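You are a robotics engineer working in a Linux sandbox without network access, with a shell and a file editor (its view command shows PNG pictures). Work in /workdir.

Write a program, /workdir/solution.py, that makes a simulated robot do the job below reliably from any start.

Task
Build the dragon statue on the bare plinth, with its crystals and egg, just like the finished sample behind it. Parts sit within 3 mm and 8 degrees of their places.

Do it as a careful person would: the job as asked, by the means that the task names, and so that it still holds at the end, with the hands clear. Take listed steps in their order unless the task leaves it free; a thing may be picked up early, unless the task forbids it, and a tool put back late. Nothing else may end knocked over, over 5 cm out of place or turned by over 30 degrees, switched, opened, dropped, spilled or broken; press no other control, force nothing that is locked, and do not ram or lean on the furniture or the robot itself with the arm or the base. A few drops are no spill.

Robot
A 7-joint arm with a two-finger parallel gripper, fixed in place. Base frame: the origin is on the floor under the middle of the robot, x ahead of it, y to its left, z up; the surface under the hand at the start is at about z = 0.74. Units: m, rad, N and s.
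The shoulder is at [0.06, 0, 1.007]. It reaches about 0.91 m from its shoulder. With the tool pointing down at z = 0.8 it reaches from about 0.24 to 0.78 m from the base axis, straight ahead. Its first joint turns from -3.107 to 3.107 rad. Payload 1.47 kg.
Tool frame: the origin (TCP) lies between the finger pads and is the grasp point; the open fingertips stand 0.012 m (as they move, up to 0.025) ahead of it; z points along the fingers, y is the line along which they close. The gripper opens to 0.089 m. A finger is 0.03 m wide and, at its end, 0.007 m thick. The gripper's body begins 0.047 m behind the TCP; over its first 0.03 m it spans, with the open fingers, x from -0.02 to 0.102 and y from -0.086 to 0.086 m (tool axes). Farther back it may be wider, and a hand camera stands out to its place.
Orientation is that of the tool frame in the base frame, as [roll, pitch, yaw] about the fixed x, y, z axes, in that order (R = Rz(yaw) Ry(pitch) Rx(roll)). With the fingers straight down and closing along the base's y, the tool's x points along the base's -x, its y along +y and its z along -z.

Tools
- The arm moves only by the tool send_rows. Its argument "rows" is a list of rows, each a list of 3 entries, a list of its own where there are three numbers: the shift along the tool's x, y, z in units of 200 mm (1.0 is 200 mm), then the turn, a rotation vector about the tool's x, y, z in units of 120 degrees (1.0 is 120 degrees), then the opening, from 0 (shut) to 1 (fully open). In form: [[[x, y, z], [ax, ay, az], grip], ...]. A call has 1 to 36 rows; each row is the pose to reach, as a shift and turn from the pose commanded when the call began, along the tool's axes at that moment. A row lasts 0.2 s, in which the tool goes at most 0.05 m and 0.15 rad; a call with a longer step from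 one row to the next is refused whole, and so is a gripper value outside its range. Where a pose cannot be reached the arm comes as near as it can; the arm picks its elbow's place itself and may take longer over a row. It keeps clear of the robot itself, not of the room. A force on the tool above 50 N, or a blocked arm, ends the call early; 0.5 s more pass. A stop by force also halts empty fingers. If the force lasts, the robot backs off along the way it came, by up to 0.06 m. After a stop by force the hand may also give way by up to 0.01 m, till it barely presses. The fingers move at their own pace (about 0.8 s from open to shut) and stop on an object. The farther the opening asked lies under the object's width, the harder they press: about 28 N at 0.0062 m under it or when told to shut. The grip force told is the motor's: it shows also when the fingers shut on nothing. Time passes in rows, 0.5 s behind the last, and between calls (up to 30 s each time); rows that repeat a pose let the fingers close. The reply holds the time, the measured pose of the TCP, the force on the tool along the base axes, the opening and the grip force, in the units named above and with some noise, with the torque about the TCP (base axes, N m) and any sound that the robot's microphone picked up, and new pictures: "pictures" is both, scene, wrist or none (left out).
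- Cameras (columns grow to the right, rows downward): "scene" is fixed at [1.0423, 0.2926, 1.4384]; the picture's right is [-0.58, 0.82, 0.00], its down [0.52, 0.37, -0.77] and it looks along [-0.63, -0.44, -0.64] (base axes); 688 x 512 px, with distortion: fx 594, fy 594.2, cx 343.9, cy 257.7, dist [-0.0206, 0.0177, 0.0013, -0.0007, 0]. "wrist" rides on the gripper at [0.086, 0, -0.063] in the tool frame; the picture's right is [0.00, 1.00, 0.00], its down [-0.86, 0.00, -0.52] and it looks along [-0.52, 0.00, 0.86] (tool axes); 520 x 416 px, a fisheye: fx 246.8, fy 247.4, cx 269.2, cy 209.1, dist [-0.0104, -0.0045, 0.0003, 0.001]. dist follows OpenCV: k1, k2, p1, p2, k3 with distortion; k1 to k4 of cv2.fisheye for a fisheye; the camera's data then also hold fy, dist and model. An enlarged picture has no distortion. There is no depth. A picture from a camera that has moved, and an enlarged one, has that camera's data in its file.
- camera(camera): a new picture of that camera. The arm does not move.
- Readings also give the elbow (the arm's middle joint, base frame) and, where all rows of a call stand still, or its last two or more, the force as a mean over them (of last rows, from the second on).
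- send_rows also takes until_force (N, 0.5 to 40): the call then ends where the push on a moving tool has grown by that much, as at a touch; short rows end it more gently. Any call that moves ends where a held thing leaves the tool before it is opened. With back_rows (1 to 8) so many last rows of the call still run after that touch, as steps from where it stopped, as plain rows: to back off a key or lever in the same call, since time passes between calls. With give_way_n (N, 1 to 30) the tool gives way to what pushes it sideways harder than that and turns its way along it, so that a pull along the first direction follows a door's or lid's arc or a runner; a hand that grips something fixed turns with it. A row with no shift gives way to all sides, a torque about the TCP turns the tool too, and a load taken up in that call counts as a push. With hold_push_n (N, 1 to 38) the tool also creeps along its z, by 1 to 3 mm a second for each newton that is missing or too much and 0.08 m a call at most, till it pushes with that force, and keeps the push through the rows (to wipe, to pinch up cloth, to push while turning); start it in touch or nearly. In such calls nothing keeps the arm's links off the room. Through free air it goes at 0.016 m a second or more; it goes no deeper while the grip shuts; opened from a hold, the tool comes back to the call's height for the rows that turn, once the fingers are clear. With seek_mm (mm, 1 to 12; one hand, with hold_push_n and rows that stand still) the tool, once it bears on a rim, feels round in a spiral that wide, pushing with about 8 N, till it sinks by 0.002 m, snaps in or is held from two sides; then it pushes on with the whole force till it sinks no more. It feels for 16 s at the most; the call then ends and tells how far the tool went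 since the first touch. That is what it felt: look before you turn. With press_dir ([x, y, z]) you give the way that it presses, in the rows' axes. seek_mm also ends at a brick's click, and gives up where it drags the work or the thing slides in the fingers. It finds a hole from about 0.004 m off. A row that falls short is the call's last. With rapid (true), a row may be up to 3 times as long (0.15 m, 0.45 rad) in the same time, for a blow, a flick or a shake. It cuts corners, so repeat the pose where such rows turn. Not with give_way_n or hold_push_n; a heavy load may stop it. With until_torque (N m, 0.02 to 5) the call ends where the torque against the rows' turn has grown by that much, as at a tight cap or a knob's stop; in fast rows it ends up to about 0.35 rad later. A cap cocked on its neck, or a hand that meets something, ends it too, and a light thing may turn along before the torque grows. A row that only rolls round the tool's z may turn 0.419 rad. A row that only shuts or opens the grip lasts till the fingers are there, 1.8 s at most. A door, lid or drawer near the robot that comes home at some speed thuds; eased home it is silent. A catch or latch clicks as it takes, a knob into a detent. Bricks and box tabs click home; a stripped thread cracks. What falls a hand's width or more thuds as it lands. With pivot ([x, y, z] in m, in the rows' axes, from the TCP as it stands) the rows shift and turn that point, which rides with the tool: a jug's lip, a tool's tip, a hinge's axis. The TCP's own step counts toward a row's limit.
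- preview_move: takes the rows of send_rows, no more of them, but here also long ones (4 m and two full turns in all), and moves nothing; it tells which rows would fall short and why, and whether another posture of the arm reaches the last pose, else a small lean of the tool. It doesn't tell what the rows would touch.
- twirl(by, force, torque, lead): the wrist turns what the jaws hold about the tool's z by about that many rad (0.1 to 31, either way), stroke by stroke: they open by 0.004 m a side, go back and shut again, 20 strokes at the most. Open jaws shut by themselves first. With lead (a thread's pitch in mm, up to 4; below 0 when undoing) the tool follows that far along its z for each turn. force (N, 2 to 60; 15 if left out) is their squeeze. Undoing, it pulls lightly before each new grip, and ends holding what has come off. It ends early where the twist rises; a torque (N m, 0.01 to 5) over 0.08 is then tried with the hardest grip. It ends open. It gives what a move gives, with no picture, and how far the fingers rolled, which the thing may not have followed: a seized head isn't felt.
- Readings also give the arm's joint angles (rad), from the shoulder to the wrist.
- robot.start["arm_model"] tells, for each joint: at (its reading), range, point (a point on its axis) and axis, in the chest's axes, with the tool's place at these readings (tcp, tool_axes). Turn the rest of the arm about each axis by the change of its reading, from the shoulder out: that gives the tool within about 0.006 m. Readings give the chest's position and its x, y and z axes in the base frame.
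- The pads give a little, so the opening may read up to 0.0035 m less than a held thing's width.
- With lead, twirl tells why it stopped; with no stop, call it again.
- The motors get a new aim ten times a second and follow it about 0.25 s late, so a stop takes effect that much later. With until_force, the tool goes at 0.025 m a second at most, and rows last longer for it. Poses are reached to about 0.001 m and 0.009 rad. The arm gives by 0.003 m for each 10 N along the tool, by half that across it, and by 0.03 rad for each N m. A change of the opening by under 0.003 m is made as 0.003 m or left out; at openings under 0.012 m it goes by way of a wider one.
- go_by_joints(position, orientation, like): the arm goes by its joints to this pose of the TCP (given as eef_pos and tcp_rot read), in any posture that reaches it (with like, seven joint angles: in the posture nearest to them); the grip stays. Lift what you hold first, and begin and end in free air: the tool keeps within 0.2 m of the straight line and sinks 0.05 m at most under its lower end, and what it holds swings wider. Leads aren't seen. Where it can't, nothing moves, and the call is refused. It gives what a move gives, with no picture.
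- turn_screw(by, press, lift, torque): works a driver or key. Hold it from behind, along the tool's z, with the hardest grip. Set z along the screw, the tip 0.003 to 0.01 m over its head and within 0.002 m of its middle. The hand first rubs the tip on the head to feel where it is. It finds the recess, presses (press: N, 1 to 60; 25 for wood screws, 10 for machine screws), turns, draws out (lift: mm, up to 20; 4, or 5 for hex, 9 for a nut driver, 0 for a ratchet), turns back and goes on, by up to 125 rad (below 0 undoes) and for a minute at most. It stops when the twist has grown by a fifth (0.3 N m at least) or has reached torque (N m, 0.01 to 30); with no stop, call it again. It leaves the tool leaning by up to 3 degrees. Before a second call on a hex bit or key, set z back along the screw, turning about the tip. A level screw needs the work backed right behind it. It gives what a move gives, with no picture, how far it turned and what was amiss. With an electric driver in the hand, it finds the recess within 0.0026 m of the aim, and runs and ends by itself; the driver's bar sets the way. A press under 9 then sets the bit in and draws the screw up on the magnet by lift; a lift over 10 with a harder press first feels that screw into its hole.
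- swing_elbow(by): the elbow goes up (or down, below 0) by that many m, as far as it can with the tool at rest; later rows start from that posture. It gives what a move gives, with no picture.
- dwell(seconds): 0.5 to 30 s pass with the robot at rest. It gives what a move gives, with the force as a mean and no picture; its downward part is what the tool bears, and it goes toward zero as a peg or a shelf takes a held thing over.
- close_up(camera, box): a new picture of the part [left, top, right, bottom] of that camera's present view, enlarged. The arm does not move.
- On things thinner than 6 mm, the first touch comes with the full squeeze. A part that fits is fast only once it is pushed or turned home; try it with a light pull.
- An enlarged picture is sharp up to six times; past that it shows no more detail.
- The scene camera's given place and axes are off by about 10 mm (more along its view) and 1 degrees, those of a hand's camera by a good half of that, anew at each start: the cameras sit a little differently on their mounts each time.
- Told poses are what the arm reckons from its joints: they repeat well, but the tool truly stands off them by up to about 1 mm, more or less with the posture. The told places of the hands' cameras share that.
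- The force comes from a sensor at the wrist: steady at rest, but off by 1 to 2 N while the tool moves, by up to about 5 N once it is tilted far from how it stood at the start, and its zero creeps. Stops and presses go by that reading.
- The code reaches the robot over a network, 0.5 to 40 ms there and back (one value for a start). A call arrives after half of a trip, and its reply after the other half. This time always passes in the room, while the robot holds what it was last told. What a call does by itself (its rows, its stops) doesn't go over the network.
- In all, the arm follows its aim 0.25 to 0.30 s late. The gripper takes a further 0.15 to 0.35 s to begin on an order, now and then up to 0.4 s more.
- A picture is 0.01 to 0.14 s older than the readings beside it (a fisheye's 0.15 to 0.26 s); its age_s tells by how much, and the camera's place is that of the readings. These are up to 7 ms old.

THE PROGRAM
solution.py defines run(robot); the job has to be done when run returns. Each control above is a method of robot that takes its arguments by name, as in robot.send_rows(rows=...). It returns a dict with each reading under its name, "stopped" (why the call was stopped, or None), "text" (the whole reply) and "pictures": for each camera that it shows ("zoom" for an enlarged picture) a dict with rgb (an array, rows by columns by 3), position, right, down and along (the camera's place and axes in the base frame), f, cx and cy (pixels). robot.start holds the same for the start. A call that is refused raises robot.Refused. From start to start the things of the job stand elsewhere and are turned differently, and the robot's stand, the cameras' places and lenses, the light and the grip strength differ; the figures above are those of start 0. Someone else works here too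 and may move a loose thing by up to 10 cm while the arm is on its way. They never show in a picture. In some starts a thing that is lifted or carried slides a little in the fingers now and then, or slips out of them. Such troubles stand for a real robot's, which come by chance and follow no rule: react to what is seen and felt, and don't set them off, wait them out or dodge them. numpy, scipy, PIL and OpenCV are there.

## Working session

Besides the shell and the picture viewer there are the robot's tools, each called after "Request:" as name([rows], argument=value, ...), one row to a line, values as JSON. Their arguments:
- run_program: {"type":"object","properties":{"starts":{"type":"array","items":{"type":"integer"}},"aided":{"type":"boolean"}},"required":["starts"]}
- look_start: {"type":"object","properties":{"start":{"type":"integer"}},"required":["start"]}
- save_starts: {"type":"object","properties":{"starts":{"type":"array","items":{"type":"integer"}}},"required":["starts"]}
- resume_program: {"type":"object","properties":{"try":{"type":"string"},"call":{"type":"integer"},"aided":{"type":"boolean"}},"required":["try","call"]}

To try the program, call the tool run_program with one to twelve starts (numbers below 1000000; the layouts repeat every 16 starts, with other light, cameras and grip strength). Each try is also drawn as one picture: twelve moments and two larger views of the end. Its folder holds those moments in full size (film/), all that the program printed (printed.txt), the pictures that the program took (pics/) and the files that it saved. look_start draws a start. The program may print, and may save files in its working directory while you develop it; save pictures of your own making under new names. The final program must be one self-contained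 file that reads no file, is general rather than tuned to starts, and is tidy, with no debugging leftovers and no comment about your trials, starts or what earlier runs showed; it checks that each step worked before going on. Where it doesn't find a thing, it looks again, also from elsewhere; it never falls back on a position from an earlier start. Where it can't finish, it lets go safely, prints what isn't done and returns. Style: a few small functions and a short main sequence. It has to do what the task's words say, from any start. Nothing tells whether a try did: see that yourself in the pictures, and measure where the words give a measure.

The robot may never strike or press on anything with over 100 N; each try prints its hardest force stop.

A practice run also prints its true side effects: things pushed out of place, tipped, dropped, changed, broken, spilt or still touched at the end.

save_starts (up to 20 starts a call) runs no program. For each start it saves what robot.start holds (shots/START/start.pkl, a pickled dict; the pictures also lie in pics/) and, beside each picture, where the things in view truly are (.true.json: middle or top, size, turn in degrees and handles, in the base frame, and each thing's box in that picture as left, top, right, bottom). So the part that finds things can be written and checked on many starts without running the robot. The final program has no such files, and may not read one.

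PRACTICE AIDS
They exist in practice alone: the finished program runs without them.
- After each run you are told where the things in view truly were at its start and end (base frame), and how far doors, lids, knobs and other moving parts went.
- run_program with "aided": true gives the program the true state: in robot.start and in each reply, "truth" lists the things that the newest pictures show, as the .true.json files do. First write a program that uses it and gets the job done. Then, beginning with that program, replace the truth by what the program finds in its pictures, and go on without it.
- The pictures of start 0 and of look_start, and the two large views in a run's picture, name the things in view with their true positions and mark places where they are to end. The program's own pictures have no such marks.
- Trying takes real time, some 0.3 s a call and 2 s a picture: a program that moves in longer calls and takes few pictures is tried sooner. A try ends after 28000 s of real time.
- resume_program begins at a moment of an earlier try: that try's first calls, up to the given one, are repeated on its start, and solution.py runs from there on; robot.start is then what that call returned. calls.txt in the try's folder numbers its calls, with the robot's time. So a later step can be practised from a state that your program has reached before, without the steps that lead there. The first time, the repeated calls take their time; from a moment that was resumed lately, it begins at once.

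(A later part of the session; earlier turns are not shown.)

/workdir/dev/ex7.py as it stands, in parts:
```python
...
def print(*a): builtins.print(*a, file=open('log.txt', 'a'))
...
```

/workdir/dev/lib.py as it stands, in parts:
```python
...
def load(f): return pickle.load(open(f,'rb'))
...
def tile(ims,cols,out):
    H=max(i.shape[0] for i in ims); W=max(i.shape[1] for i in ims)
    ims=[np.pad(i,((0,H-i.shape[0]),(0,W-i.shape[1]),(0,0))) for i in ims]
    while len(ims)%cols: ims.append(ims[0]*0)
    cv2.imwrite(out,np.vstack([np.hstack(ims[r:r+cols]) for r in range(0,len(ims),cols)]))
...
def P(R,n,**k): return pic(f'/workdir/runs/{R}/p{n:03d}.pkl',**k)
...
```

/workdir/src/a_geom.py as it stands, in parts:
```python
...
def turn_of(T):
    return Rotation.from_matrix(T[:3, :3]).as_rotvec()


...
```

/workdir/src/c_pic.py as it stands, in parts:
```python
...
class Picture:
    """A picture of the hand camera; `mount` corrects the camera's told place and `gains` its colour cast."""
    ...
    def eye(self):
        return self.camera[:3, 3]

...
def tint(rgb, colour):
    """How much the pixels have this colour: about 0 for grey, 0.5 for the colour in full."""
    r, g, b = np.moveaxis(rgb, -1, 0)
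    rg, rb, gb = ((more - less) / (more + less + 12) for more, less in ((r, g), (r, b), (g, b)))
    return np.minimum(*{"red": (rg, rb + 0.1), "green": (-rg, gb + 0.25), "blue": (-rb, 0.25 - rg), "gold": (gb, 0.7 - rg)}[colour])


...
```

```bash
cd /workdir && cat dev/hooks.py dev/ex13.py dev/ex14.py dev/lib.py dev/t32.py dev/t33.py dev/t34.py dev/lg.sh dev/build.py; ls runs | tail -30; df -h . | tail -1
```

```text
import pickle, builtins, time, traceback
np.set_printoptions(precision=1, suppress=True, linewidth=200)
STATE = {'n': 0, 'reply': None, 'truth': {}}
def log(*a): builtins.print('%6.1f' % STATE.get('t', 0), *a, file=open('log.txt', 'a'))
def tname(n): return {'left wing': 'left dragon wing', 'right wing': 'right dragon wing'}.get(n, n if 'crystal' in n else 'dragon ' + n)
class Spy:
    def __init__(self, robot): self._r = robot
    def __getattr__(self, k):
        v = getattr(self._r, k)
        if k in ('start', 'Refused'): return v
        def call(**kw):
            try: r = v(**kw)
            except self._r.Refused as e: log('      REFUSED', k, {a: np.round(b, 2).tolist() for a, b in kw.items() if a not in ('rows', 'camera')}, 'q', STATE['reply'].get('joint angles'), str(e)[:300]); raise
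            STATE['reply'] = r; STATE['t'] = r.get('t', STATE.get('t', 0)); STATE['calls'] = STATE.get('calls', 0) + 1
            for t in r.get('truth') or []: STATE['truth'][t['name']] = dict(t, t=STATE['t'])
            if r.get('sound'): log('      SOUND', r['sound'])
            if r.get('stopped') and 'as much as was asked' not in r['stopped']: log('      STOP', k, r['stopped'][:150])
            return r
        return call
_photo = Camera.photograph
def photograph(self, centre=None, radius=None):
    p = _photo(self, centre, radius); STATE['n'] += 1; p.n = STATE['n']
    d = dict(p.lens, tcp=p.tcp, opening=p.opening, mount=p.mount, gains=self.gains, truth=STATE['reply'].get('truth'))
    d['rgb'] = cv2.imencode('.png', d['rgb'])[1]
    pickle.dump(d, open('p%03d.pkl' % STATE['n'], 'wb'))
    return p
Camera.photograph = photograph
def spy_on(name, show):
    f = globals()[name]
    def g(*a, **k):
        t = time.process_time(); r = f(*a, **k); s = show(r, *a, **k)
        if s: log(name, s, '(%.1fs)' % (time.process_time() - t))
        return r
    globals()[name] = g
spy_on('calibrate', lambda r, *a: f'{r[0][:3,3]/MM} {heading(r[0])/DEG:.2f} mount {r[1][:3,3]/MM} {turn_of(r[1])/DEG} share {r[2]:.2f}')
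spy_on('match_plinth', lambda r, p, c, span, *a: span > .1 and f'{r[0]:.2f} {r[1][:3,3]/MM} {heading(r[1])/DEG:.1f}')
_send = Arm.send
def send(self, path, **options):
    before = self.aim; stop = _send(self, path, **options)
    if stop == "the arm fell short":
        r = STATE['reply']
        log('      SHORT', 'from', before[:3, 3] / MM, 'roll %.2f' % roll_of(before), 'goal', path[-1][:3, 3] / MM, 'roll %.2f lean' % roll_of(path[-1]), lean_of(path[-1]) / DEG, 'spare %.0f' % (spare_reach(path[-1]) / MM),
            'at', self.tcp[:3, 3] / MM, 'roll %.2f' % roll_of(self.tcp), r['text'][:700].replace('\n', ' | '))
    return stop
Arm.send = send
OFFS = {'tail': (-9.4, 17.6, 19.5), 'egg': (0, 0, 11.6), 'short crystal': (0, 0, 13.9), 'tall crystal': (0, 0, 25), 'body': (2.1, 0, 29.4), 'neck': (2.7, 0, 18.1),
        'right wing': (-36.9, -21.6, 42.7), 'left wing': (-36.9, 22, 42.7), 'head': (5.3, 0, 16.1)}
def vs(part, T):
    t = STATE['truth'].get(tname(part.name))
    if T is None: return 'None; truth %s' % (t and (np.array(t['centre']) / MM, t['tilt']),)
    s = f'{T[:3,3]/MM} yaw {heading(T)/DEG:.0f} tilt {tilt_of(T)/DEG:.1f}'
    if t: s += f" | err {(apply(T, np.array(OFFS[part.name]) * MM) - t['centre'])/MM} true yaw {t['yaw']} tilt {t['tilt']} age {STATE['t']-t['t']:.0f}"
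    return s
spy_on('locate', lambda r, arm, others, part, guess: f'{part.name} {r[1]:.2f} {vs(part, r[0])} p{STATE["n"]}')
spy_on('identify', lambda r, arm, others, part, lump: f'{part.name} {r[1]:.2f} {vs(part, r[0])} p{STATE["n"]}')
spy_on('survey', lambda r, *a: ' '.join(f"{n}:{norm(apply(T, np.array(OFFS[n]) * MM) - STATE['truth'][tname(n)]['centre'])/MM:.1f}" if tname(n) in STATE['truth'] else n for n, T in r.poses.items()) + f' clutter {len(r.clutter)}')
def show_plan(r, others, part, start, grasps, failed=()):
    if not r: return 'NONE %s' % (failed,)
    g, pl = r; a = pl.pose @ g.tool
    s = f'{pl.name} cost {pl.cost:.1f} rise {(pl.pose[2,3]-pl.ground)/MM:.0f} lean {norm(lean_of(a))/DEG:.0f} roll {roll_of(a):.1f} width {g.width/MM:.1f} risk {g.risk:.1f} {failed}'
    if start is not None: s += f' | pick lean {norm(lean_of(start @ g.tool))/DEG:.0f} roll {roll_of(start @ g.tool):.1f} of {len(grasps)}'
    return s
spy_on('plan', show_plan)
spy_on('pick', lambda r, arm, scene, part, grasp: f'{r} opening {arm.opening/MM:.1f} of {grasp.width/MM:.1f}')
def show_hand(r, arm, others, part, grasp):
    d = grasp.tool @ inv(r.tool)
    return f'moved {d[:3,3]/MM} {turn_of(d)/DEG} share {STATE["share"]:.2f} open {arm.opening/MM:.1f} {vs(part, arm.tcp @ inv(r.tool))} p{STATE["n"]}'
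_fit = fit
def fit(*a, **k):
    r = _fit(*a, **k); STATE['share'] = r[1]
    if STATE.get('inspect'): log('      inspect', a[0].name, '%.2f' % r[1], vs(a[0], r[0]), 'off', (inv(STATE['inspect'].home(a[0])) @ r[0])[:3, 3] / MM)
    return r
spy_on('see_in_hand', show_hand)
spy_on('sink', lambda r, *a: '%.1f' % (r / MM))
spy_on('plug_in', lambda r, *a: str(r))
spy_on('set_down', lambda r, *a: str(r))
spy_on('follow_plinth', lambda r, arm, scene: f'moved {(r.plinth - scene.plinth)[:3,3]/MM} {wrap(heading(r.plinth)-heading(scene.plinth))/DEG:.1f}')
_inspect = inspect
def inspect(arm, scene):
    STATE['inspect'] = scene; r = _inspect(arm, scene); STATE['inspect'] = None; log('INSPECT', r); return r
_install = install
def install(arm, scene, part):
    log('====', part.name, 'call', STATE.get('calls')); r = _install(arm, scene, part)
    pickle.dump((dict(floor=r.floor, poses=r.poses, blocks=r.blocks, clutter=r.clutter), arm.hand_camera.mount, arm.hand_camera.gains, arm.room_camera.mount, arm.room_camera.gains), open('after_%s.pkl' % part.name.replace(' ', '_'), 'wb'))
    if part.name in r.poses:
        d = inv(r.home(part)) @ r.poses[part.name]; log('  seated', r.seated(part), d[:3, 3] / MM, turn_of(d) / DEG, 'call', STATE['calls'])
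    else: log('  LOST')
    return r
_run = run
def run(robot):
    try: _run(Spy(robot))
    except Exception: log(traceback.format_exc())
    log('END')
REC = {}
def showing(arm, at, roll):
    to = unit(arm.room_camera.place[:3, 3] - at)
    lean = np.clip(np.arcsin(to[2]) - 25 * DEG, 0, 30 * DEG) * unit(np.cross(-UP, to))
    return within_reach(pose(at, lean) @ hand((0, 0, 0), bearing(pose(at)) - roll))
def see_in_hand(arm, others, part, grasp):
    hover = arm.aim; load = apply(inv(grasp.tool), part.surface[::7])
    rec = REC[part.name] = dict(tool=grasp.tool, hover=hover, others=dict(floor=others.floor, poses=others.poses, blocks=others.blocks, clutter=others.clutter), views=[])
    mid = lambda: apply(arm.tcp @ inv(grasp.tool), part.middle)
    rec['wrist'] = arm.hand_camera.photograph(mid(), part.radius + 0.015).n
    rec['room'] = arm.room_camera.photograph(mid(), part.radius + 0.035).n
    r0 = np.clip(roll_of(hover), -1.3, 1.3)
    for rise in np.arange(0, 0.3, 0.015):
        poses = [showing(arm, hover[:3, 3] + rise * UP, r0 + k * 40 * DEG) for k in (-2, -1, 0, 1, 2)]
        if all(others.clearance(T, arm.opening, load) > 0.025 for T in poses): break
    for T in poses:
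        stop = arm.travel(T, others, load)
        rec['views'].append(arm.room_camera.photograph(mid(), part.radius + 0.035).n)
    log('  shown rise %.0f lean %.0f' % (rise / MM, norm(lean_of(T)) / DEG), rec['views'], stop, vs(part, arm.tcp @ inv(grasp.tool)))
    arm.travel(hover, others, load)
    pickle.dump(REC, open('rec.pkl', 'wb'))
    return grasp
_refine = refine_plinth
def refine_plinth(arm, scene):
    scene = _refine(arm, scene); c = scene.plinth[:3, 3]
    away = unit((c - arm.room_camera.place[:3, 3]) * [1, 1, 0])
    T = within_reach(hand(c + 0.1 * away + 0.3 * UP, 0)); arm.travel(T, scene)
    REC['plinth'] = dict(pose=scene.plinth, n=arm.room_camera.photograph(c, 0.14).n, wide=arm.room_camera.photograph(c, 0.26).n)
    return scene
def install(arm, scene, part):
    log('====', part.name, 'call', STATE.get('calls'))
    if part.parent != 'plinth' and not scene.seated(KIT[part.parent]): return scene
    scene = find(arm, scene, part); start = scene.poses[part.name]
    scene = move(arm, scene, part)
    if part.name in scene.poses:
        n = STATE['n']; others = scene.without(part.name)
        pictures = look_at(arm, others, apply(scene.poses[part.name], part.surface), 3)
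        T, share = fit(part, scene.poses[part.name], pictures, others, slack=(5, 5, 5, 5, 5, 2))
        log('  placed %.2f' % share, vs(part, T)); REC[part.name].update(after=[p.n for p in pictures], placed=scene.poses[part.name], start=start)
        pickle.dump(REC, open('rec.pkl', 'wb'))
    return scene
def inspect(arm, scene): return []
PROBES = PROBES[:5]
import pickle,glob,sys,os,time
from types import SimpleNamespace as NS
def src(*names):
    for n in names: exec(compile(open(f'/workdir/src/{n}.py').read(),n,'exec'),globals())
src(*[os.path.basename(f)[:-3] for f in sorted(glob.glob('/workdir/src/*.py'))])
np.set_printoptions(precision=2,suppress=True,linewidth=170)
def load(f): return pickle.load(open(f,'rb'))
def pic(f,mount=None,gains=None):
    d=load(f); tcp=d['tcp']
    if d['rgb'].ndim<3: d['rgb']=cv2.imdecode(d['rgb'],1)
    if mount is None: mount=d.get('mount')
    if np.shape(tcp)==(3,): T=np.eye(4); T[:3,:3]=d['R']; T[:3,3]=tcp; tcp=T
    p=Picture(d,tcp,d.get('opening',.089),np.eye(4),d.get('gains',1) if gains is None else gains); p.name=f; p.data=d
    if mount is not None: p.mount=mount
    return p
STANDS = {"head": (-20, 180, 90), "tail": (-90, -170, 90), "left wing": (95, 260, 90), "right wing": (50, -170, 90), "egg": (-110, 295, 90),
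          "short crystal": (-10, 290, 90), "tall crystal": (-110, -290, 90), "neck": (-10, -270, 180), "body": (-105, 200, 90)}
def stands(plinth):
    B=plinth@upright((0,0,0),-np.pi/2)
    return {n:B@upright(np.array([x,y,-10])*MM,a*DEG) for n,(x,y,a) in STANDS.items()}
SOCK={"tail":("plinth",(-66,-10,0)),"egg":("plinth",(12,46,0)),"short crystal":("plinth",(78,38,0)),"tall crystal":("plinth",(78,-38,0)),"body":("plinth",(0,-10,0)),
      "neck":("body",(21,0,74)),"right wing":("body",(-5,-12,74)),"left wing":("body",(-5,12,74)),"head":("neck",(8,0,50))}
def goals(plinth):
    g={'plinth':plinth}
    for n,(p,s) in SOCK.items(): g[n]=g[p]@pose(np.array(s)*MM)
    return g
def dataset(name,runs=None):
    """(picture, nominal pose, world) for every modelling view of the part"""
    out=[]; order=list(SOCK)
    for run,(pl,m) in load('/workdir/dev/sets.pkl').items():
        if runs and run[:3] not in runs: continue
        for f in sorted(glob.glob(f'/workdir/runs/{run}/{name.replace(" ","")}*.pkl')):
            w=stands(pl)
            if run.startswith('012'):
                g=goals(pl)
                for n in order[:order.index(name)+('_g' in f)]: w[n]=g[n]
            out.append((pic(f,m),w[name],scene_of(w,pl)))
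    return out
def gridview(p,T,a,b,ra,rb,off=0,px=6):
    A,B=np.meshgrid(np.arange(ra[0],ra[1],1/px),np.arange(rb[1],rb[0],-1/px)); a,b=np.array(a,float),np.array(b,float)
    im=np.nan_to_num(p.sample(apply(T,(A[...,None]*a+B[...,None]*b+off*np.cross(a,b))*MM))); im=(255*(im/255)**.7).astype(np.uint8)[...,::-1].copy(); g=im.copy()
    for v in range(-200,200,10):
        x=int(round((v-ra[0])*px)); y=int(round((rb[1]-v)*px))
        cv2.line(g,(x,0),(x,9999),(255,255,0) if v else (255,255,255),1); cv2.line(g,(0,y),(9999,y),(255,255,0) if v else (255,255,255),1)
    im=cv2.addWeighted(im,.75,g,.25,0)
    for v in range(-200,200,10):
        cv2.putText(im,str(v),(int((v-ra[0])*px)+1,im.shape[0]-3),0,.35,(0,255,255),1); cv2.putText(im,str(v),(1,int((rb[1]-v)*px)-2),0,.35,(0,255,255),1)
    d=apply(inv(T),p.camera[:3,3])*1000; cv2.putText(im,'%s cam %d %d %d'%(p.name.split('/')[-1][:-4],*d),(25,12),0,.4,(255,255,255),1)
    return im
def tile(ims,cols,out):
    H=max(i.shape[0] for i in ims); W=max(i.shape[1] for i in ims)
    ims=[np.pad(i,((0,H-i.shape[0]),(0,W-i.shape[1]),(0,0))) for i in ims]
    while len(ims)%cols: ims.append(ims[0]*0)
    cv2.imwrite(out,np.vstack([np.hstack(ims[r:r+cols]) for r in range(0,len(ims),cols)]))
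def pickview(name,tag): return [d for d in dataset(name) if d[0].name.endswith(tag+'.pkl')][0][:2]
X,Y,Z=np.eye(3)

def scene_of(w,pl=None,seated=None):
    blocks={n:block_under(T,STAND_SIZE) for n,T in w.items() if abs(T[2,3]-.774)<.004}
    if pl is not None: blocks['plinth']=block_under(pl,PLINTH_SIZE); blocks['board']=block_under(pl@pose((0,.02,-.028)),BOARD_SIZE)
    return Scene(.74,dict(w),blocks,np.zeros((0,3)))

def inhand(runs='017'):
    for run in sorted(glob.glob(f'/workdir/runs/{runs}*')):
        if not os.path.exists(run+'/rec.pkl'): continue
        for name,r in load(run+'/rec.pkl').items():
            r=NS(**r); r.run=run; r.name=name; r.part=KIT[name]; r.scene=Scene(.74,r.others[0],r.others[1] if isinstance(r.others[1],dict) else dict(enumerate(r.others[1])),np.zeros((0,3)))
            r.pic=lambda k,r=r: pic(f'{r.run}/p{getattr(r,k):03d}.pkl')
            yield r
def tname(n): return {'left wing': 'left dragon wing', 'right wing': 'right dragon wing'}.get(n, n if 'crystal' in n else 'dragon ' + n)
def truth_in(p,name): return ([t for t in p.data['truth'] if t['name']==tname(name)]+[None])[0]
def show_pic(p,size=500):
    im=(255*(np.clip(p.rgb,0,255)/255)**.65).astype(np.uint8)[...,::-1].copy(); k=size/max(im.shape)
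    return cv2.resize(im,None,fx=k,fy=k,interpolation=cv2.INTER_AREA if k<1 else cv2.INTER_CUBIC),k
def dots(im,u,col):
    for x,y in u: cv2.circle(im,(int(x*8),int(y*8)),7,col,-1,cv2.LINE_AA,3)
OFFS = {'tail': (-9.4, 17.6, 19.5), 'egg': (0, 0, 11.6), 'short crystal': (0, 0, 13.9), 'tall crystal': (0, 0, 25), 'body': (2.1, 0, 29.4), 'neck': (2.7, 0, 18.1),
        'right wing': (-36.9, -21.6, 42.7), 'left wing': (-36.9, 22, 42.7), 'head': (5.3, 0, 16.1)}
def tname(n): return {'left wing': 'left dragon wing', 'right wing': 'right dragon wing'}.get(n, n if 'crystal' in n else 'dragon ' + n)
def truth_of(p,name):
    return next((t for t in p.data.get('truth') or [] if t['name']==tname(name)),None)
def P(R,n,**k): return pic(f'/workdir/runs/{R}/p{n:03d}.pkl',**k)
def overlay(p,part,T,scene,W=300):
    im=(255*(np.clip(p.rgb,0,255)/255)**.7).astype(np.uint8)[...,::-1].copy()
    u=p.project(apply(T,part.corners)); c=(u.min(0)+u.max(0))/2; h=np.ptp(u,axis=0).max()*.65; s=W/(2*h)
    im=cv2.warpAffine(im,np.array([[s,0,W/2-s*c[0]],[0,s,W/2-s*c[1]]]),(W,W),flags=cv2.INTER_CUBIC)
    for points,across,colour in contours(part,T,p,scene,1.5*MM):
        if len(points):
            found,clear=find_edges(p,points,across,1.5*MM,colour); ok=clear&(norm(found-points,axis=1)<.9*MM)
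            for q,o in zip((p.project(points)-c)*s+W/2,ok): cv2.circle(im,(int(q[0]),int(q[1])),1,(0,255,0) if o else (255,255,0),-1)
    return im
exec(open('/workdir/dev/lib.py').read())
out={}
for s in range(54,62):
    R=f'021_start{s}'; rec=load(f'runs/{R}/rec.pkl'); pl=rec['plinth']['pose']; res=[]
    for key in ('n','wide'):
        p=P(R,rec['plinth'][key]); 
        _,guess=match_plinth(p,pl[:3,3],0.05,[heading(pl)],1.5*MM)
        seen,mount,share=calibrate([p],guess)
        mount=inv(p.told)@pl@inv(seen)@p.told@mount
        fix=p.told@mount@inv(p.told); res.append(fix)
        print(s,key,'%.2f'%share,'guess off',(guess-pl)[:3,3]/MM,'shift',mount[:3,3]/MM,'turn',turn_of(mount)/DEG,'10cm up',(apply(inv(res[0])@fix,pl[:3,3]+.15*UP)-pl[:3,3]-.15*UP)/MM)
    out[R]=res
pickle.dump(out,open('/tmp/fix.pkl','wb'))
exec(open('/workdir/dev/lib.py').read())
fix=load('/tmp/fix.pkl'); rng=np.random.default_rng(0); ims=[]
sel=eval(sys.argv[1]); names=sys.argv[2].split(',') if len(sys.argv)>2 else None
allr=[]
for s in range(54,62):
    R=f'021_start{s}'; rec=load(f'runs/{R}/rec.pkl'); line=[]
    def room(n):
        p=P(R,n); p.mount=inv(p.told)@fix[R][0]@p.told; return p
    for name,part in KIT.items():
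        if name not in rec or (names and name not in names): continue
        r=rec[name]; sc=Scene(**r['others']); X0=inv(r['tool']); ps=[room(r['views'][k]) for k in sel]
        pads=pose((0,0,.005))
        g=pads@pose(rng.normal(0,[1.5,0,2.5])*MM,(0,rng.normal(0,3)*DEG,0))@inv(pads)@X0
        f=fit(part,g,ps,sc,slack=(5,.5,8,2,10,2),frame=pads,held=True,reaches=(6,4,2.5,1.5,1.5))
        tip=np.array([0,0,-part.peg_length*MM]); e=(apply(f.pose,tip)-apply(X0,tip))/MM; a=turn_of(f.pose@inv(X0))/DEG
        t=truth_of(ps[-1],name); tt=t and t['tilt']-tilt_of(ps[-1].tcp@X0)/DEG
        allr.append((name,*e,*a,f.share,f.hits))
        if names: print(s,name,'tip',e,'turn',a,'%.2f'%f.share,f.hits,'shift',f.shift/MM,'true dtilt %.1f'%(tt or 0)); ims+=[overlay(p,part,shifted(p.tcp@f.pose,f.shift),sc,200) for p in ps]
for name in KIT:
    a=np.array([r[1:] for r in allr if r[0]==name])
    if len(a): print('%14s'%name,'med',np.median(a,0)[:6],'mad',np.median(abs(a),0)[:6],'share',np.percentile(a[:,6],[0,50]),'hits',a[:,7].min())
if ims: tile(ims,len(sel)*(8//len(sel)),'/tmp/m.png')
exec(open('/workdir/dev/lib.py').read())
fix=load('/tmp/fix.pkl'); rng=np.random.default_rng(int(sys.argv[1])); sel=[0,1,2,4] 
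for s in eval(sys.argv[2]):
    R=f'021_start{s}'; rec=load(f'runs/{R}/rec.pkl'); line=[]; t0=time.time()
    def room(n):
        p=P(R,n); p.mount=inv(p.told)@fix[R][0]@p.told; return p
    for name,part in KIT.items():
        if name not in rec: continue
        r=rec[name]; sc=Scene(**r['others']); X0=inv(r['tool']); ps=[room(r['views'][k]) for k in sel]
        pads=pose((0,0,.005))
        g=inv(pads@pose(rng.uniform([-5,0,0],[5,0,20])*MM,(0,rng.uniform(-45,45)*DEG,0))@inv(pads))@X0
        f0=fit(part,g,ps,sc,slack=(5,.5,8,2,10,2),frame=pads,held=True,reaches=(6,4,2.5,1.5,1.5))
        m=lattice((-16,-8,-72),(16,28,72),(4,4,6)).reshape(-1,3)
        moves=pads@pose(m[:,:2]@[[MM,0,0],[0,0,MM]],m[:,2:]*[0,DEG,0])@inv(pads)
        f=wide_fit(part,moves@g,ps,sc,slack=(10,1,10,3,15,3),frame=pads,held=True)
        tip=np.array([0,0,-part.peg_length*MM]); e=(apply(f.pose,tip)-apply(X0,tip))/MM; a=turn_of(f.pose@inv(X0))/DEG
        line.append('%s %.2f->%.2f(%d) %.1f/%.0f%s'%(name[:7],f0.share,f.share,f.hits,norm(e),norm(a),' BAD' if norm(e)>3.5 or norm(a)>6 else ''))
    print(s,' | '.join(line),'%.0fs'%(time.time()-t0),flush=True)
#!/bin/bash
# lg.sh run from to [n]
awk -v a=$2 -v b=$3 '$1>=a && $1<=b' runs/$1/log.txt | sed 's/ age 0//; s/ ([0-9.]*s)$//' | cut -c1-175 | grep -v "match_pl\|calibrate" | awk '/ sink /{printf "%s ", $3; next} {print}' | head -${4:-60}
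"""build.py [extra dev files...]  -> solution.py"""
import sys,glob
s=''.join(open(f).read() for f in sorted(glob.glob('/workdir/src/*.py'))).rstrip()+'\n'
for f in sys.argv[1:]: s+='\n\n'+open(f).read()
open('/workdir/solution.py','w').write(s); compile(s,'solution.py','exec'); print(len(s.split('\n')),'lines')
015_start43
015_start44
015_start45
015_start46
015_start47
016_start41
017_start40
017_start41
017_start42
017_start43
017_start44
017_start45
017_start46
017_start47
018_start0
019_start0
020_start48
020_start49
020_start50
020_start51
020_start52
020_start53
021_start54
021_start55
021_start56
021_start57
021_start58
021_start59
021_start60
021_start61
/dev/vda        252G  3.7G   78G   5% /
```

```bash
cd /workdir && ls shots | tr '\n' ' '; ls shots/3 shots/3/pics 2>/dev/null; grep -h "inspect" runs/020_start*/log.txt | cut -c1-190 | awk '$3=="neck"||$3=="short"||$3=="body"' | head -24
cat > /tmp/a.py <<'E'
exec(open('/workdir/dev/lib.py').read())
R='021_start54'; rec=load(f'runs/{R}/rec.pkl')
for n in [rec['plinth']['n'],rec['plinth']['wide'],rec['head']['views'][0],rec['tail']['room']]:
    p=P(R,n); print(p.told[:3,3],turn_of(p.told),p.lens['f'],p.lens['cx'],p.lens['cy'],p.rgb.shape)
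E
python3 /tmp/a.py
```

```text
0 1 10 11 12 13 14 15 2 3 4 5 6 7 8 9 shots/3:
pics
start.pkl

shots/3/pics:
000_scene.json
000_scene.png
000_scene.true.json
000_wrist.json
000_wrist.png
000_wrist.true.json
3284.1       inspect short crystal 0.60 [601.9 -60.  784.5] yaw 89 tilt 1.5 | err [0.2 0.8 0.4] true yaw -90.0 tilt 0 age 0 off [ 0.4 -0.3  0.9]
3284.1       inspect body 0.85 [ 649.1 -137.6  783.3] yaw 90 tilt 0.8 | err [-0.8  1.1 -0.3] true yaw -90.0 tilt 0 age 0 off [ 1.   0.2 -0.4]
5114.9       inspect short crystal 0.48 [601.8 -60.2 784.5] yaw 89 tilt 1.3 | err [-0.9  0.9  0.4] true yaw -90.0 tilt 0 age 0 off [0.2 0.1 0.7]
5114.9       inspect body 0.85 [ 649.3 -137.7  783.1] yaw 91 tilt 0.7 | err [-0.6  1.  -0.4] true yaw -90.0 tilt 0 age 0 off [ 0.8  0.3 -0.7]
5559.3       inspect short crystal 0.49 [602.  -60.3 785. ] yaw 89 tilt 1.1 | err [-0.8  1.7  0.9] true yaw -90.0 tilt 0 age 0 off [-0.  -0.1  1.2]
5559.3       inspect body 0.83 [ 649.5 -137.2  783.3] yaw 90 tilt 1.4 | err [-0.4  1.2 -0.2] true yaw -90.0 tilt 0 age 0 off [ 1.3  0.  -0.5]
5559.3       inspect neck 0.83 [ 650.  -118.6  855.1] yaw 90 tilt 1.4 | err [-0.1  0.7 -2.8] true yaw -90.0 tilt 0 age 0 off [-1.1 -0.4 -2.8]
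1765.2       inspect short crystal 0.47 [ 550.1 -113.   783.8] yaw 90 tilt 0.3 | err [-0.9  0.1 -0.3] true yaw -90.0 tilt 0 age 0 off [ 0.  -0.2  0.1]
1765.2       inspect body 0.75 [ 596.4 -191.3  783.6] yaw 89 tilt 0.7 | err [-1.4 -0.5  0. ] true yaw -90.0 tilt 0 age 0 off [ 0.3  0.5 -0.1]
1765.2       inspect neck 0.82 [ 596.7 -172.   857.9] yaw 88 tilt 0.9 | err [-1.1 -0.1 -0. ] true yaw -91.0 tilt 0 age 0 off [-1.5  0.5  0.2]
2540.4       inspect short crystal 0.54 [ 546.2 -113.2  784. ] yaw 90 tilt 0.6 | err [-0.6 -0.2 -0.1] true yaw -91.0 tilt 0 age 0 off [-0.3 -0.4 -0. ]
2540.4       inspect body 0.82 [ 592.7 -191.6  783.8] yaw 88 tilt 0.7 | err [-1.2  0.1  0.3] true yaw -92.0 tilt 0 age 0 off [ 0.1 -0.1 -0.2]
2540.4       inspect neck 0.87 [ 594.1 -173.3  858.1] yaw 89 tilt 1.7 | err [-1.1 -1.   0.1] true yaw -92.0 tilt 0 age 0 off [-2.5 -1.1  0.1]
2833.8       inspect short crystal 0.49 [ 546.  -112.9  784.4] yaw 90 tilt 0.9 | err [-0.8  0.1  0.3] true yaw -91.0 tilt 0 age 0 off [ 0.3 -0.1  0.7]
2833.8       inspect body 0.82 [ 592.6 -191.5  783.7] yaw 88 tilt 0.8 | err [-1.3  0.2  0.1] true yaw -92.0 tilt 0 age 0 off [0.5 0.1 0. ]
2833.8       inspect neck 0.87 [ 593.  -172.5  858. ] yaw 84 tilt 0.9 | err [-1.6 -0.5  0.1] true yaw -92.0 tilt 0 age 0 off [-1.5 -0.1  0.3]
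1740.6       inspect short crystal 0.83 [ 600.5 -112.8  783.2] yaw 88 tilt 2.0 | err [-2.  -0.7 -0.9] true yaw -90.0 tilt 0 age 0 off [ 0.3  0.  -0.5]
1740.6       inspect body 0.80 [ 648.5 -189.7  782.4] yaw 89 tilt 0.8 | err [-1.4 -0.  -1.2] true yaw -91.0 tilt 0 age 0 off [ 1.5 -0.2 -1.3]
1740.6       inspect neck 0.66 [ 647.8 -170.6  855.2] yaw 87 tilt 0.7 | err [-1.8 -0.9 -2.8] true yaw -92.0 tilt 0 age 0 off [-0.4  0.6 -2.6]
1964.3       inspect short crystal 0.43 [ 600.8 -112.7  784.2] yaw 90 tilt 1.4 | err [-1.9 -0.5  0.1] true yaw -90.0 tilt 0 age 0 off [0.3 0.1 0.5]
1964.3       inspect body 0.84 [ 648.4 -189.6  781.9] yaw 89 tilt 1.4 | err [-1.6 -0.1 -1.6] true yaw -91.0 tilt 0 age 0 off [ 1.7  0.2 -1.8]
2031.0       inspect short crystal 0.42 [ 601.  -111.7  783.9] yaw 88 tilt 2.5 | err [-1.8 -0.3 -0.2] true yaw -90.0 tilt 0 age 0 off [ 1.4 -0.1  0.2]
2031.0       inspect body 0.82 [ 648.3 -190.   782.1] yaw 89 tilt 1.2 | err [-1.6 -0.5 -1.5] true yaw -91.0 tilt 0 age 0 off [ 1.2  0.3 -1.6]
1235.7       inspect short crystal 0.46 [551.6 -11.9 784.7] yaw 88 tilt 2.6 | err [-0.8 -0.   0.6] true yaw -90.0 tilt 0 age 0 off [-0.1  0.1  0.9]
[1.06 0.04 1.51] [-1.48 -2.05  0.88] 1550.9 477.8 -45.3 (510, 688, 3)
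[1.06 0.04 1.51] [-1.48 -2.05  0.88] 624.6 343.9 257.7 (512, 688, 3)
[1.06 0.04 1.51] [-1.48 -2.05  0.88] 2412.5 486.4 99.2 (510, 688, 3)
[1.06 0.04 1.51] [-1.48 -2.05  0.88] 2608.7 780.1 -26.3 (510, 688, 3)
```

```bash
cd /workdir && cat > /tmp/a.py <<'E'
exec(open('/workdir/dev/lib.py').read())
ims=[]
for s in (0,3,5,8,11,14):
    st=load(f'shots/{s}/start.pkl'); d=st['pictures']['scene']; p=Picture(d,np.eye(4),.089,np.eye(4))
    im=d['rgb'][...,::-1].copy(); t=np.clip(tint(p.rgb,'red')*600,0,255).astype(np.uint8); g=np.clip(tint(p.rgb,'gold')*600,0,255).astype(np.uint8)
    ims+=[cv2.resize(im,None,fx=.5,fy=.5),cv2.resize(np.dstack([t*0,g,t]),None,fx=.5,fy=.5)]
    print(s,p.eye,d['f'])
tile(ims,4,'/tmp/m.png')
E
python3 /tmp/a.py
```

```text
0 [1.04 0.29 1.44] 594.0
3 [0.68 0.44 1.55] 521.0
5 [0.44 0.54 1.4 ] 586.7
8 [0.73 0.41 1.52] 550.9
11 [0.84 0.27 1.56] 576.9
14 [ 0.8  -0.64  1.55] 507.5
```

View /tmp/m.png

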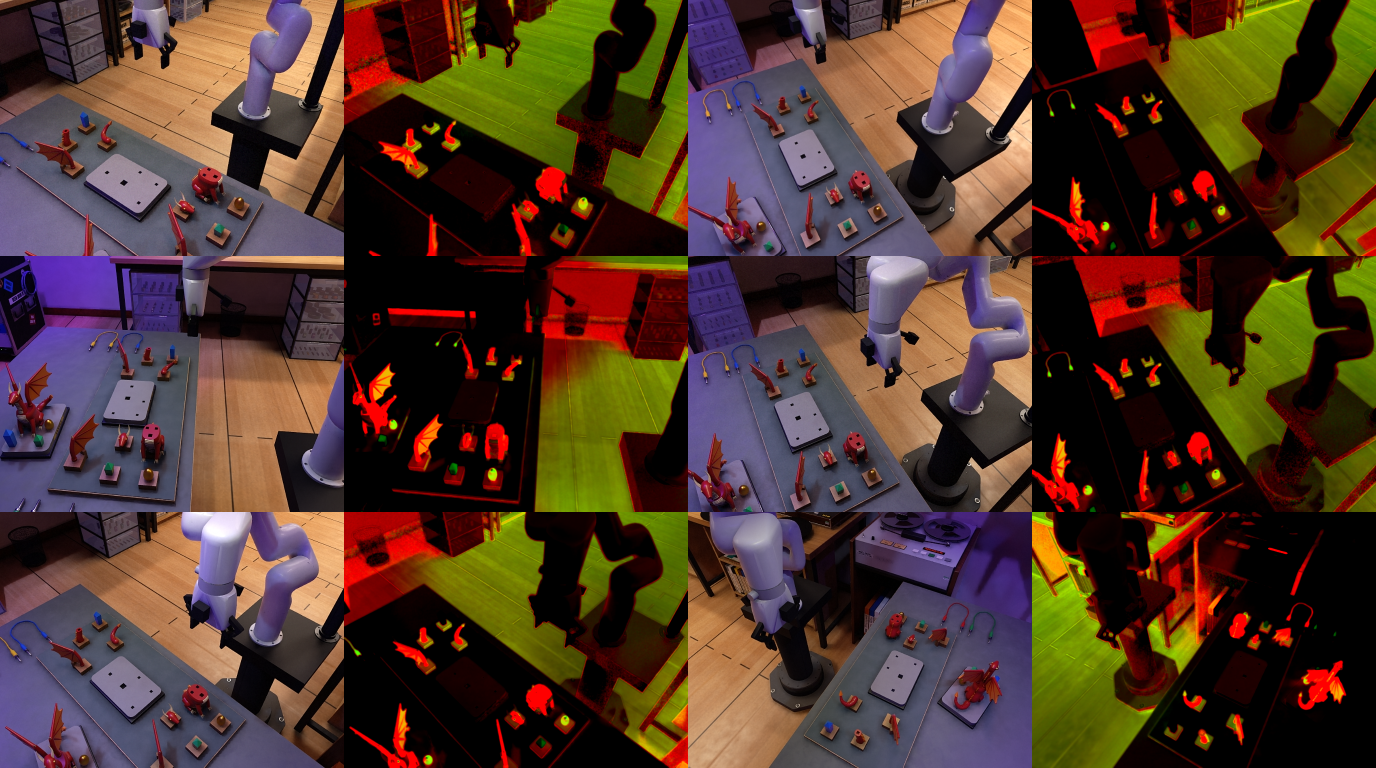

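```bash
cd /workdir && ls /tmp/fix.pkl || python3 dev/t32.py >/dev/null; python3 dev/t33.py "[0,1,2,4]"; cat > /tmp/a.py <<'E'
exec(open('/workdir/dev/lib.py').read())
for s in range(16):
    st=load(f'shots/{s}/start.pkl'); d=st['pictures']['scene']; print(np.round(d['position'],2),end=' ')
E
python3 /tmp/a.py
```

```text
/tmp/fix.pkl
          tail med [ 0.33 -0.13  0.06  0.03  0.22  0.12] mad [0.65 1.06 0.94 1.68 0.48 0.43] share [0.86 0.88] hits 245.0
           egg med [-0.12  0.3  -0.37 -0.45 -0.14 -0.01] mad [0.28 0.61 0.71 0.96 0.43 0.03] share [0.83 0.87] hits 62.0
 short crystal med [-0.03  0.15  1.07 -0.29 -0.03 -0.06] mad [0.77 0.28 1.11 0.36 0.38 0.08] share [0.82 0.86] hits 65.0
  tall crystal med [-0.   -0.05 -0.16  0.04  0.38 -0.02] mad [1.24 0.11 0.58 0.17 0.39 0.07] share [0.83 0.9 ] hits 136.0
          body med [ 0.09 -0.01  0.56  0.07 -0.28 -0.01] mad [0.73 0.22 0.73 0.18 0.34 0.1 ] share [0.85 0.88] hits 499.0
          neck med [-0.09 -0.11  0.64  0.07 -0.89  0.01] mad [0.89 0.18 0.89 0.19 1.6  0.06] share [0.66 0.77] hits 22.0
    right wing med [ 0.28 -0.23 -0.58  0.27 -0.47 -0.37] mad [0.58 0.39 0.96 0.87 0.47 0.7 ] share [0.28 0.9 ] hits 169.0
     left wing med [-0.05  0.24  0.51 -0.35  0.55 -0.64] mad [0.77 0.85 0.93 0.8  0.55 1.01] share [0.86 0.93] hits 277.0
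          head med [ 0.02  0.15 -0.22 -0.23  0.27 -0.08] mad [0.23 0.15 0.57 0.26 0.37 0.21] share [0.84 0.88] hits 69.0
[1.04 0.29 1.44] [ 0.7  -0.66  1.59] [ 0.94 -0.49  1.6 ] [0.68 0.44 1.55] [0.14 0.45 1.49] [0.44 0.54 1.4 ] [0.91 0.08 1.61] [ 0.74 -0.74  1.51] [0.73 0.41 1.52] [ 0.07 -0.74  1.34] [ 0.7  -0.58  1.62] [0.84 0.27 1.56] [ 0.27 -0.65  1.57] [0.89 0.19 1.61] [ 0.8  -0.64  1.55] [ 1.09 -0.42  1.38] 
```

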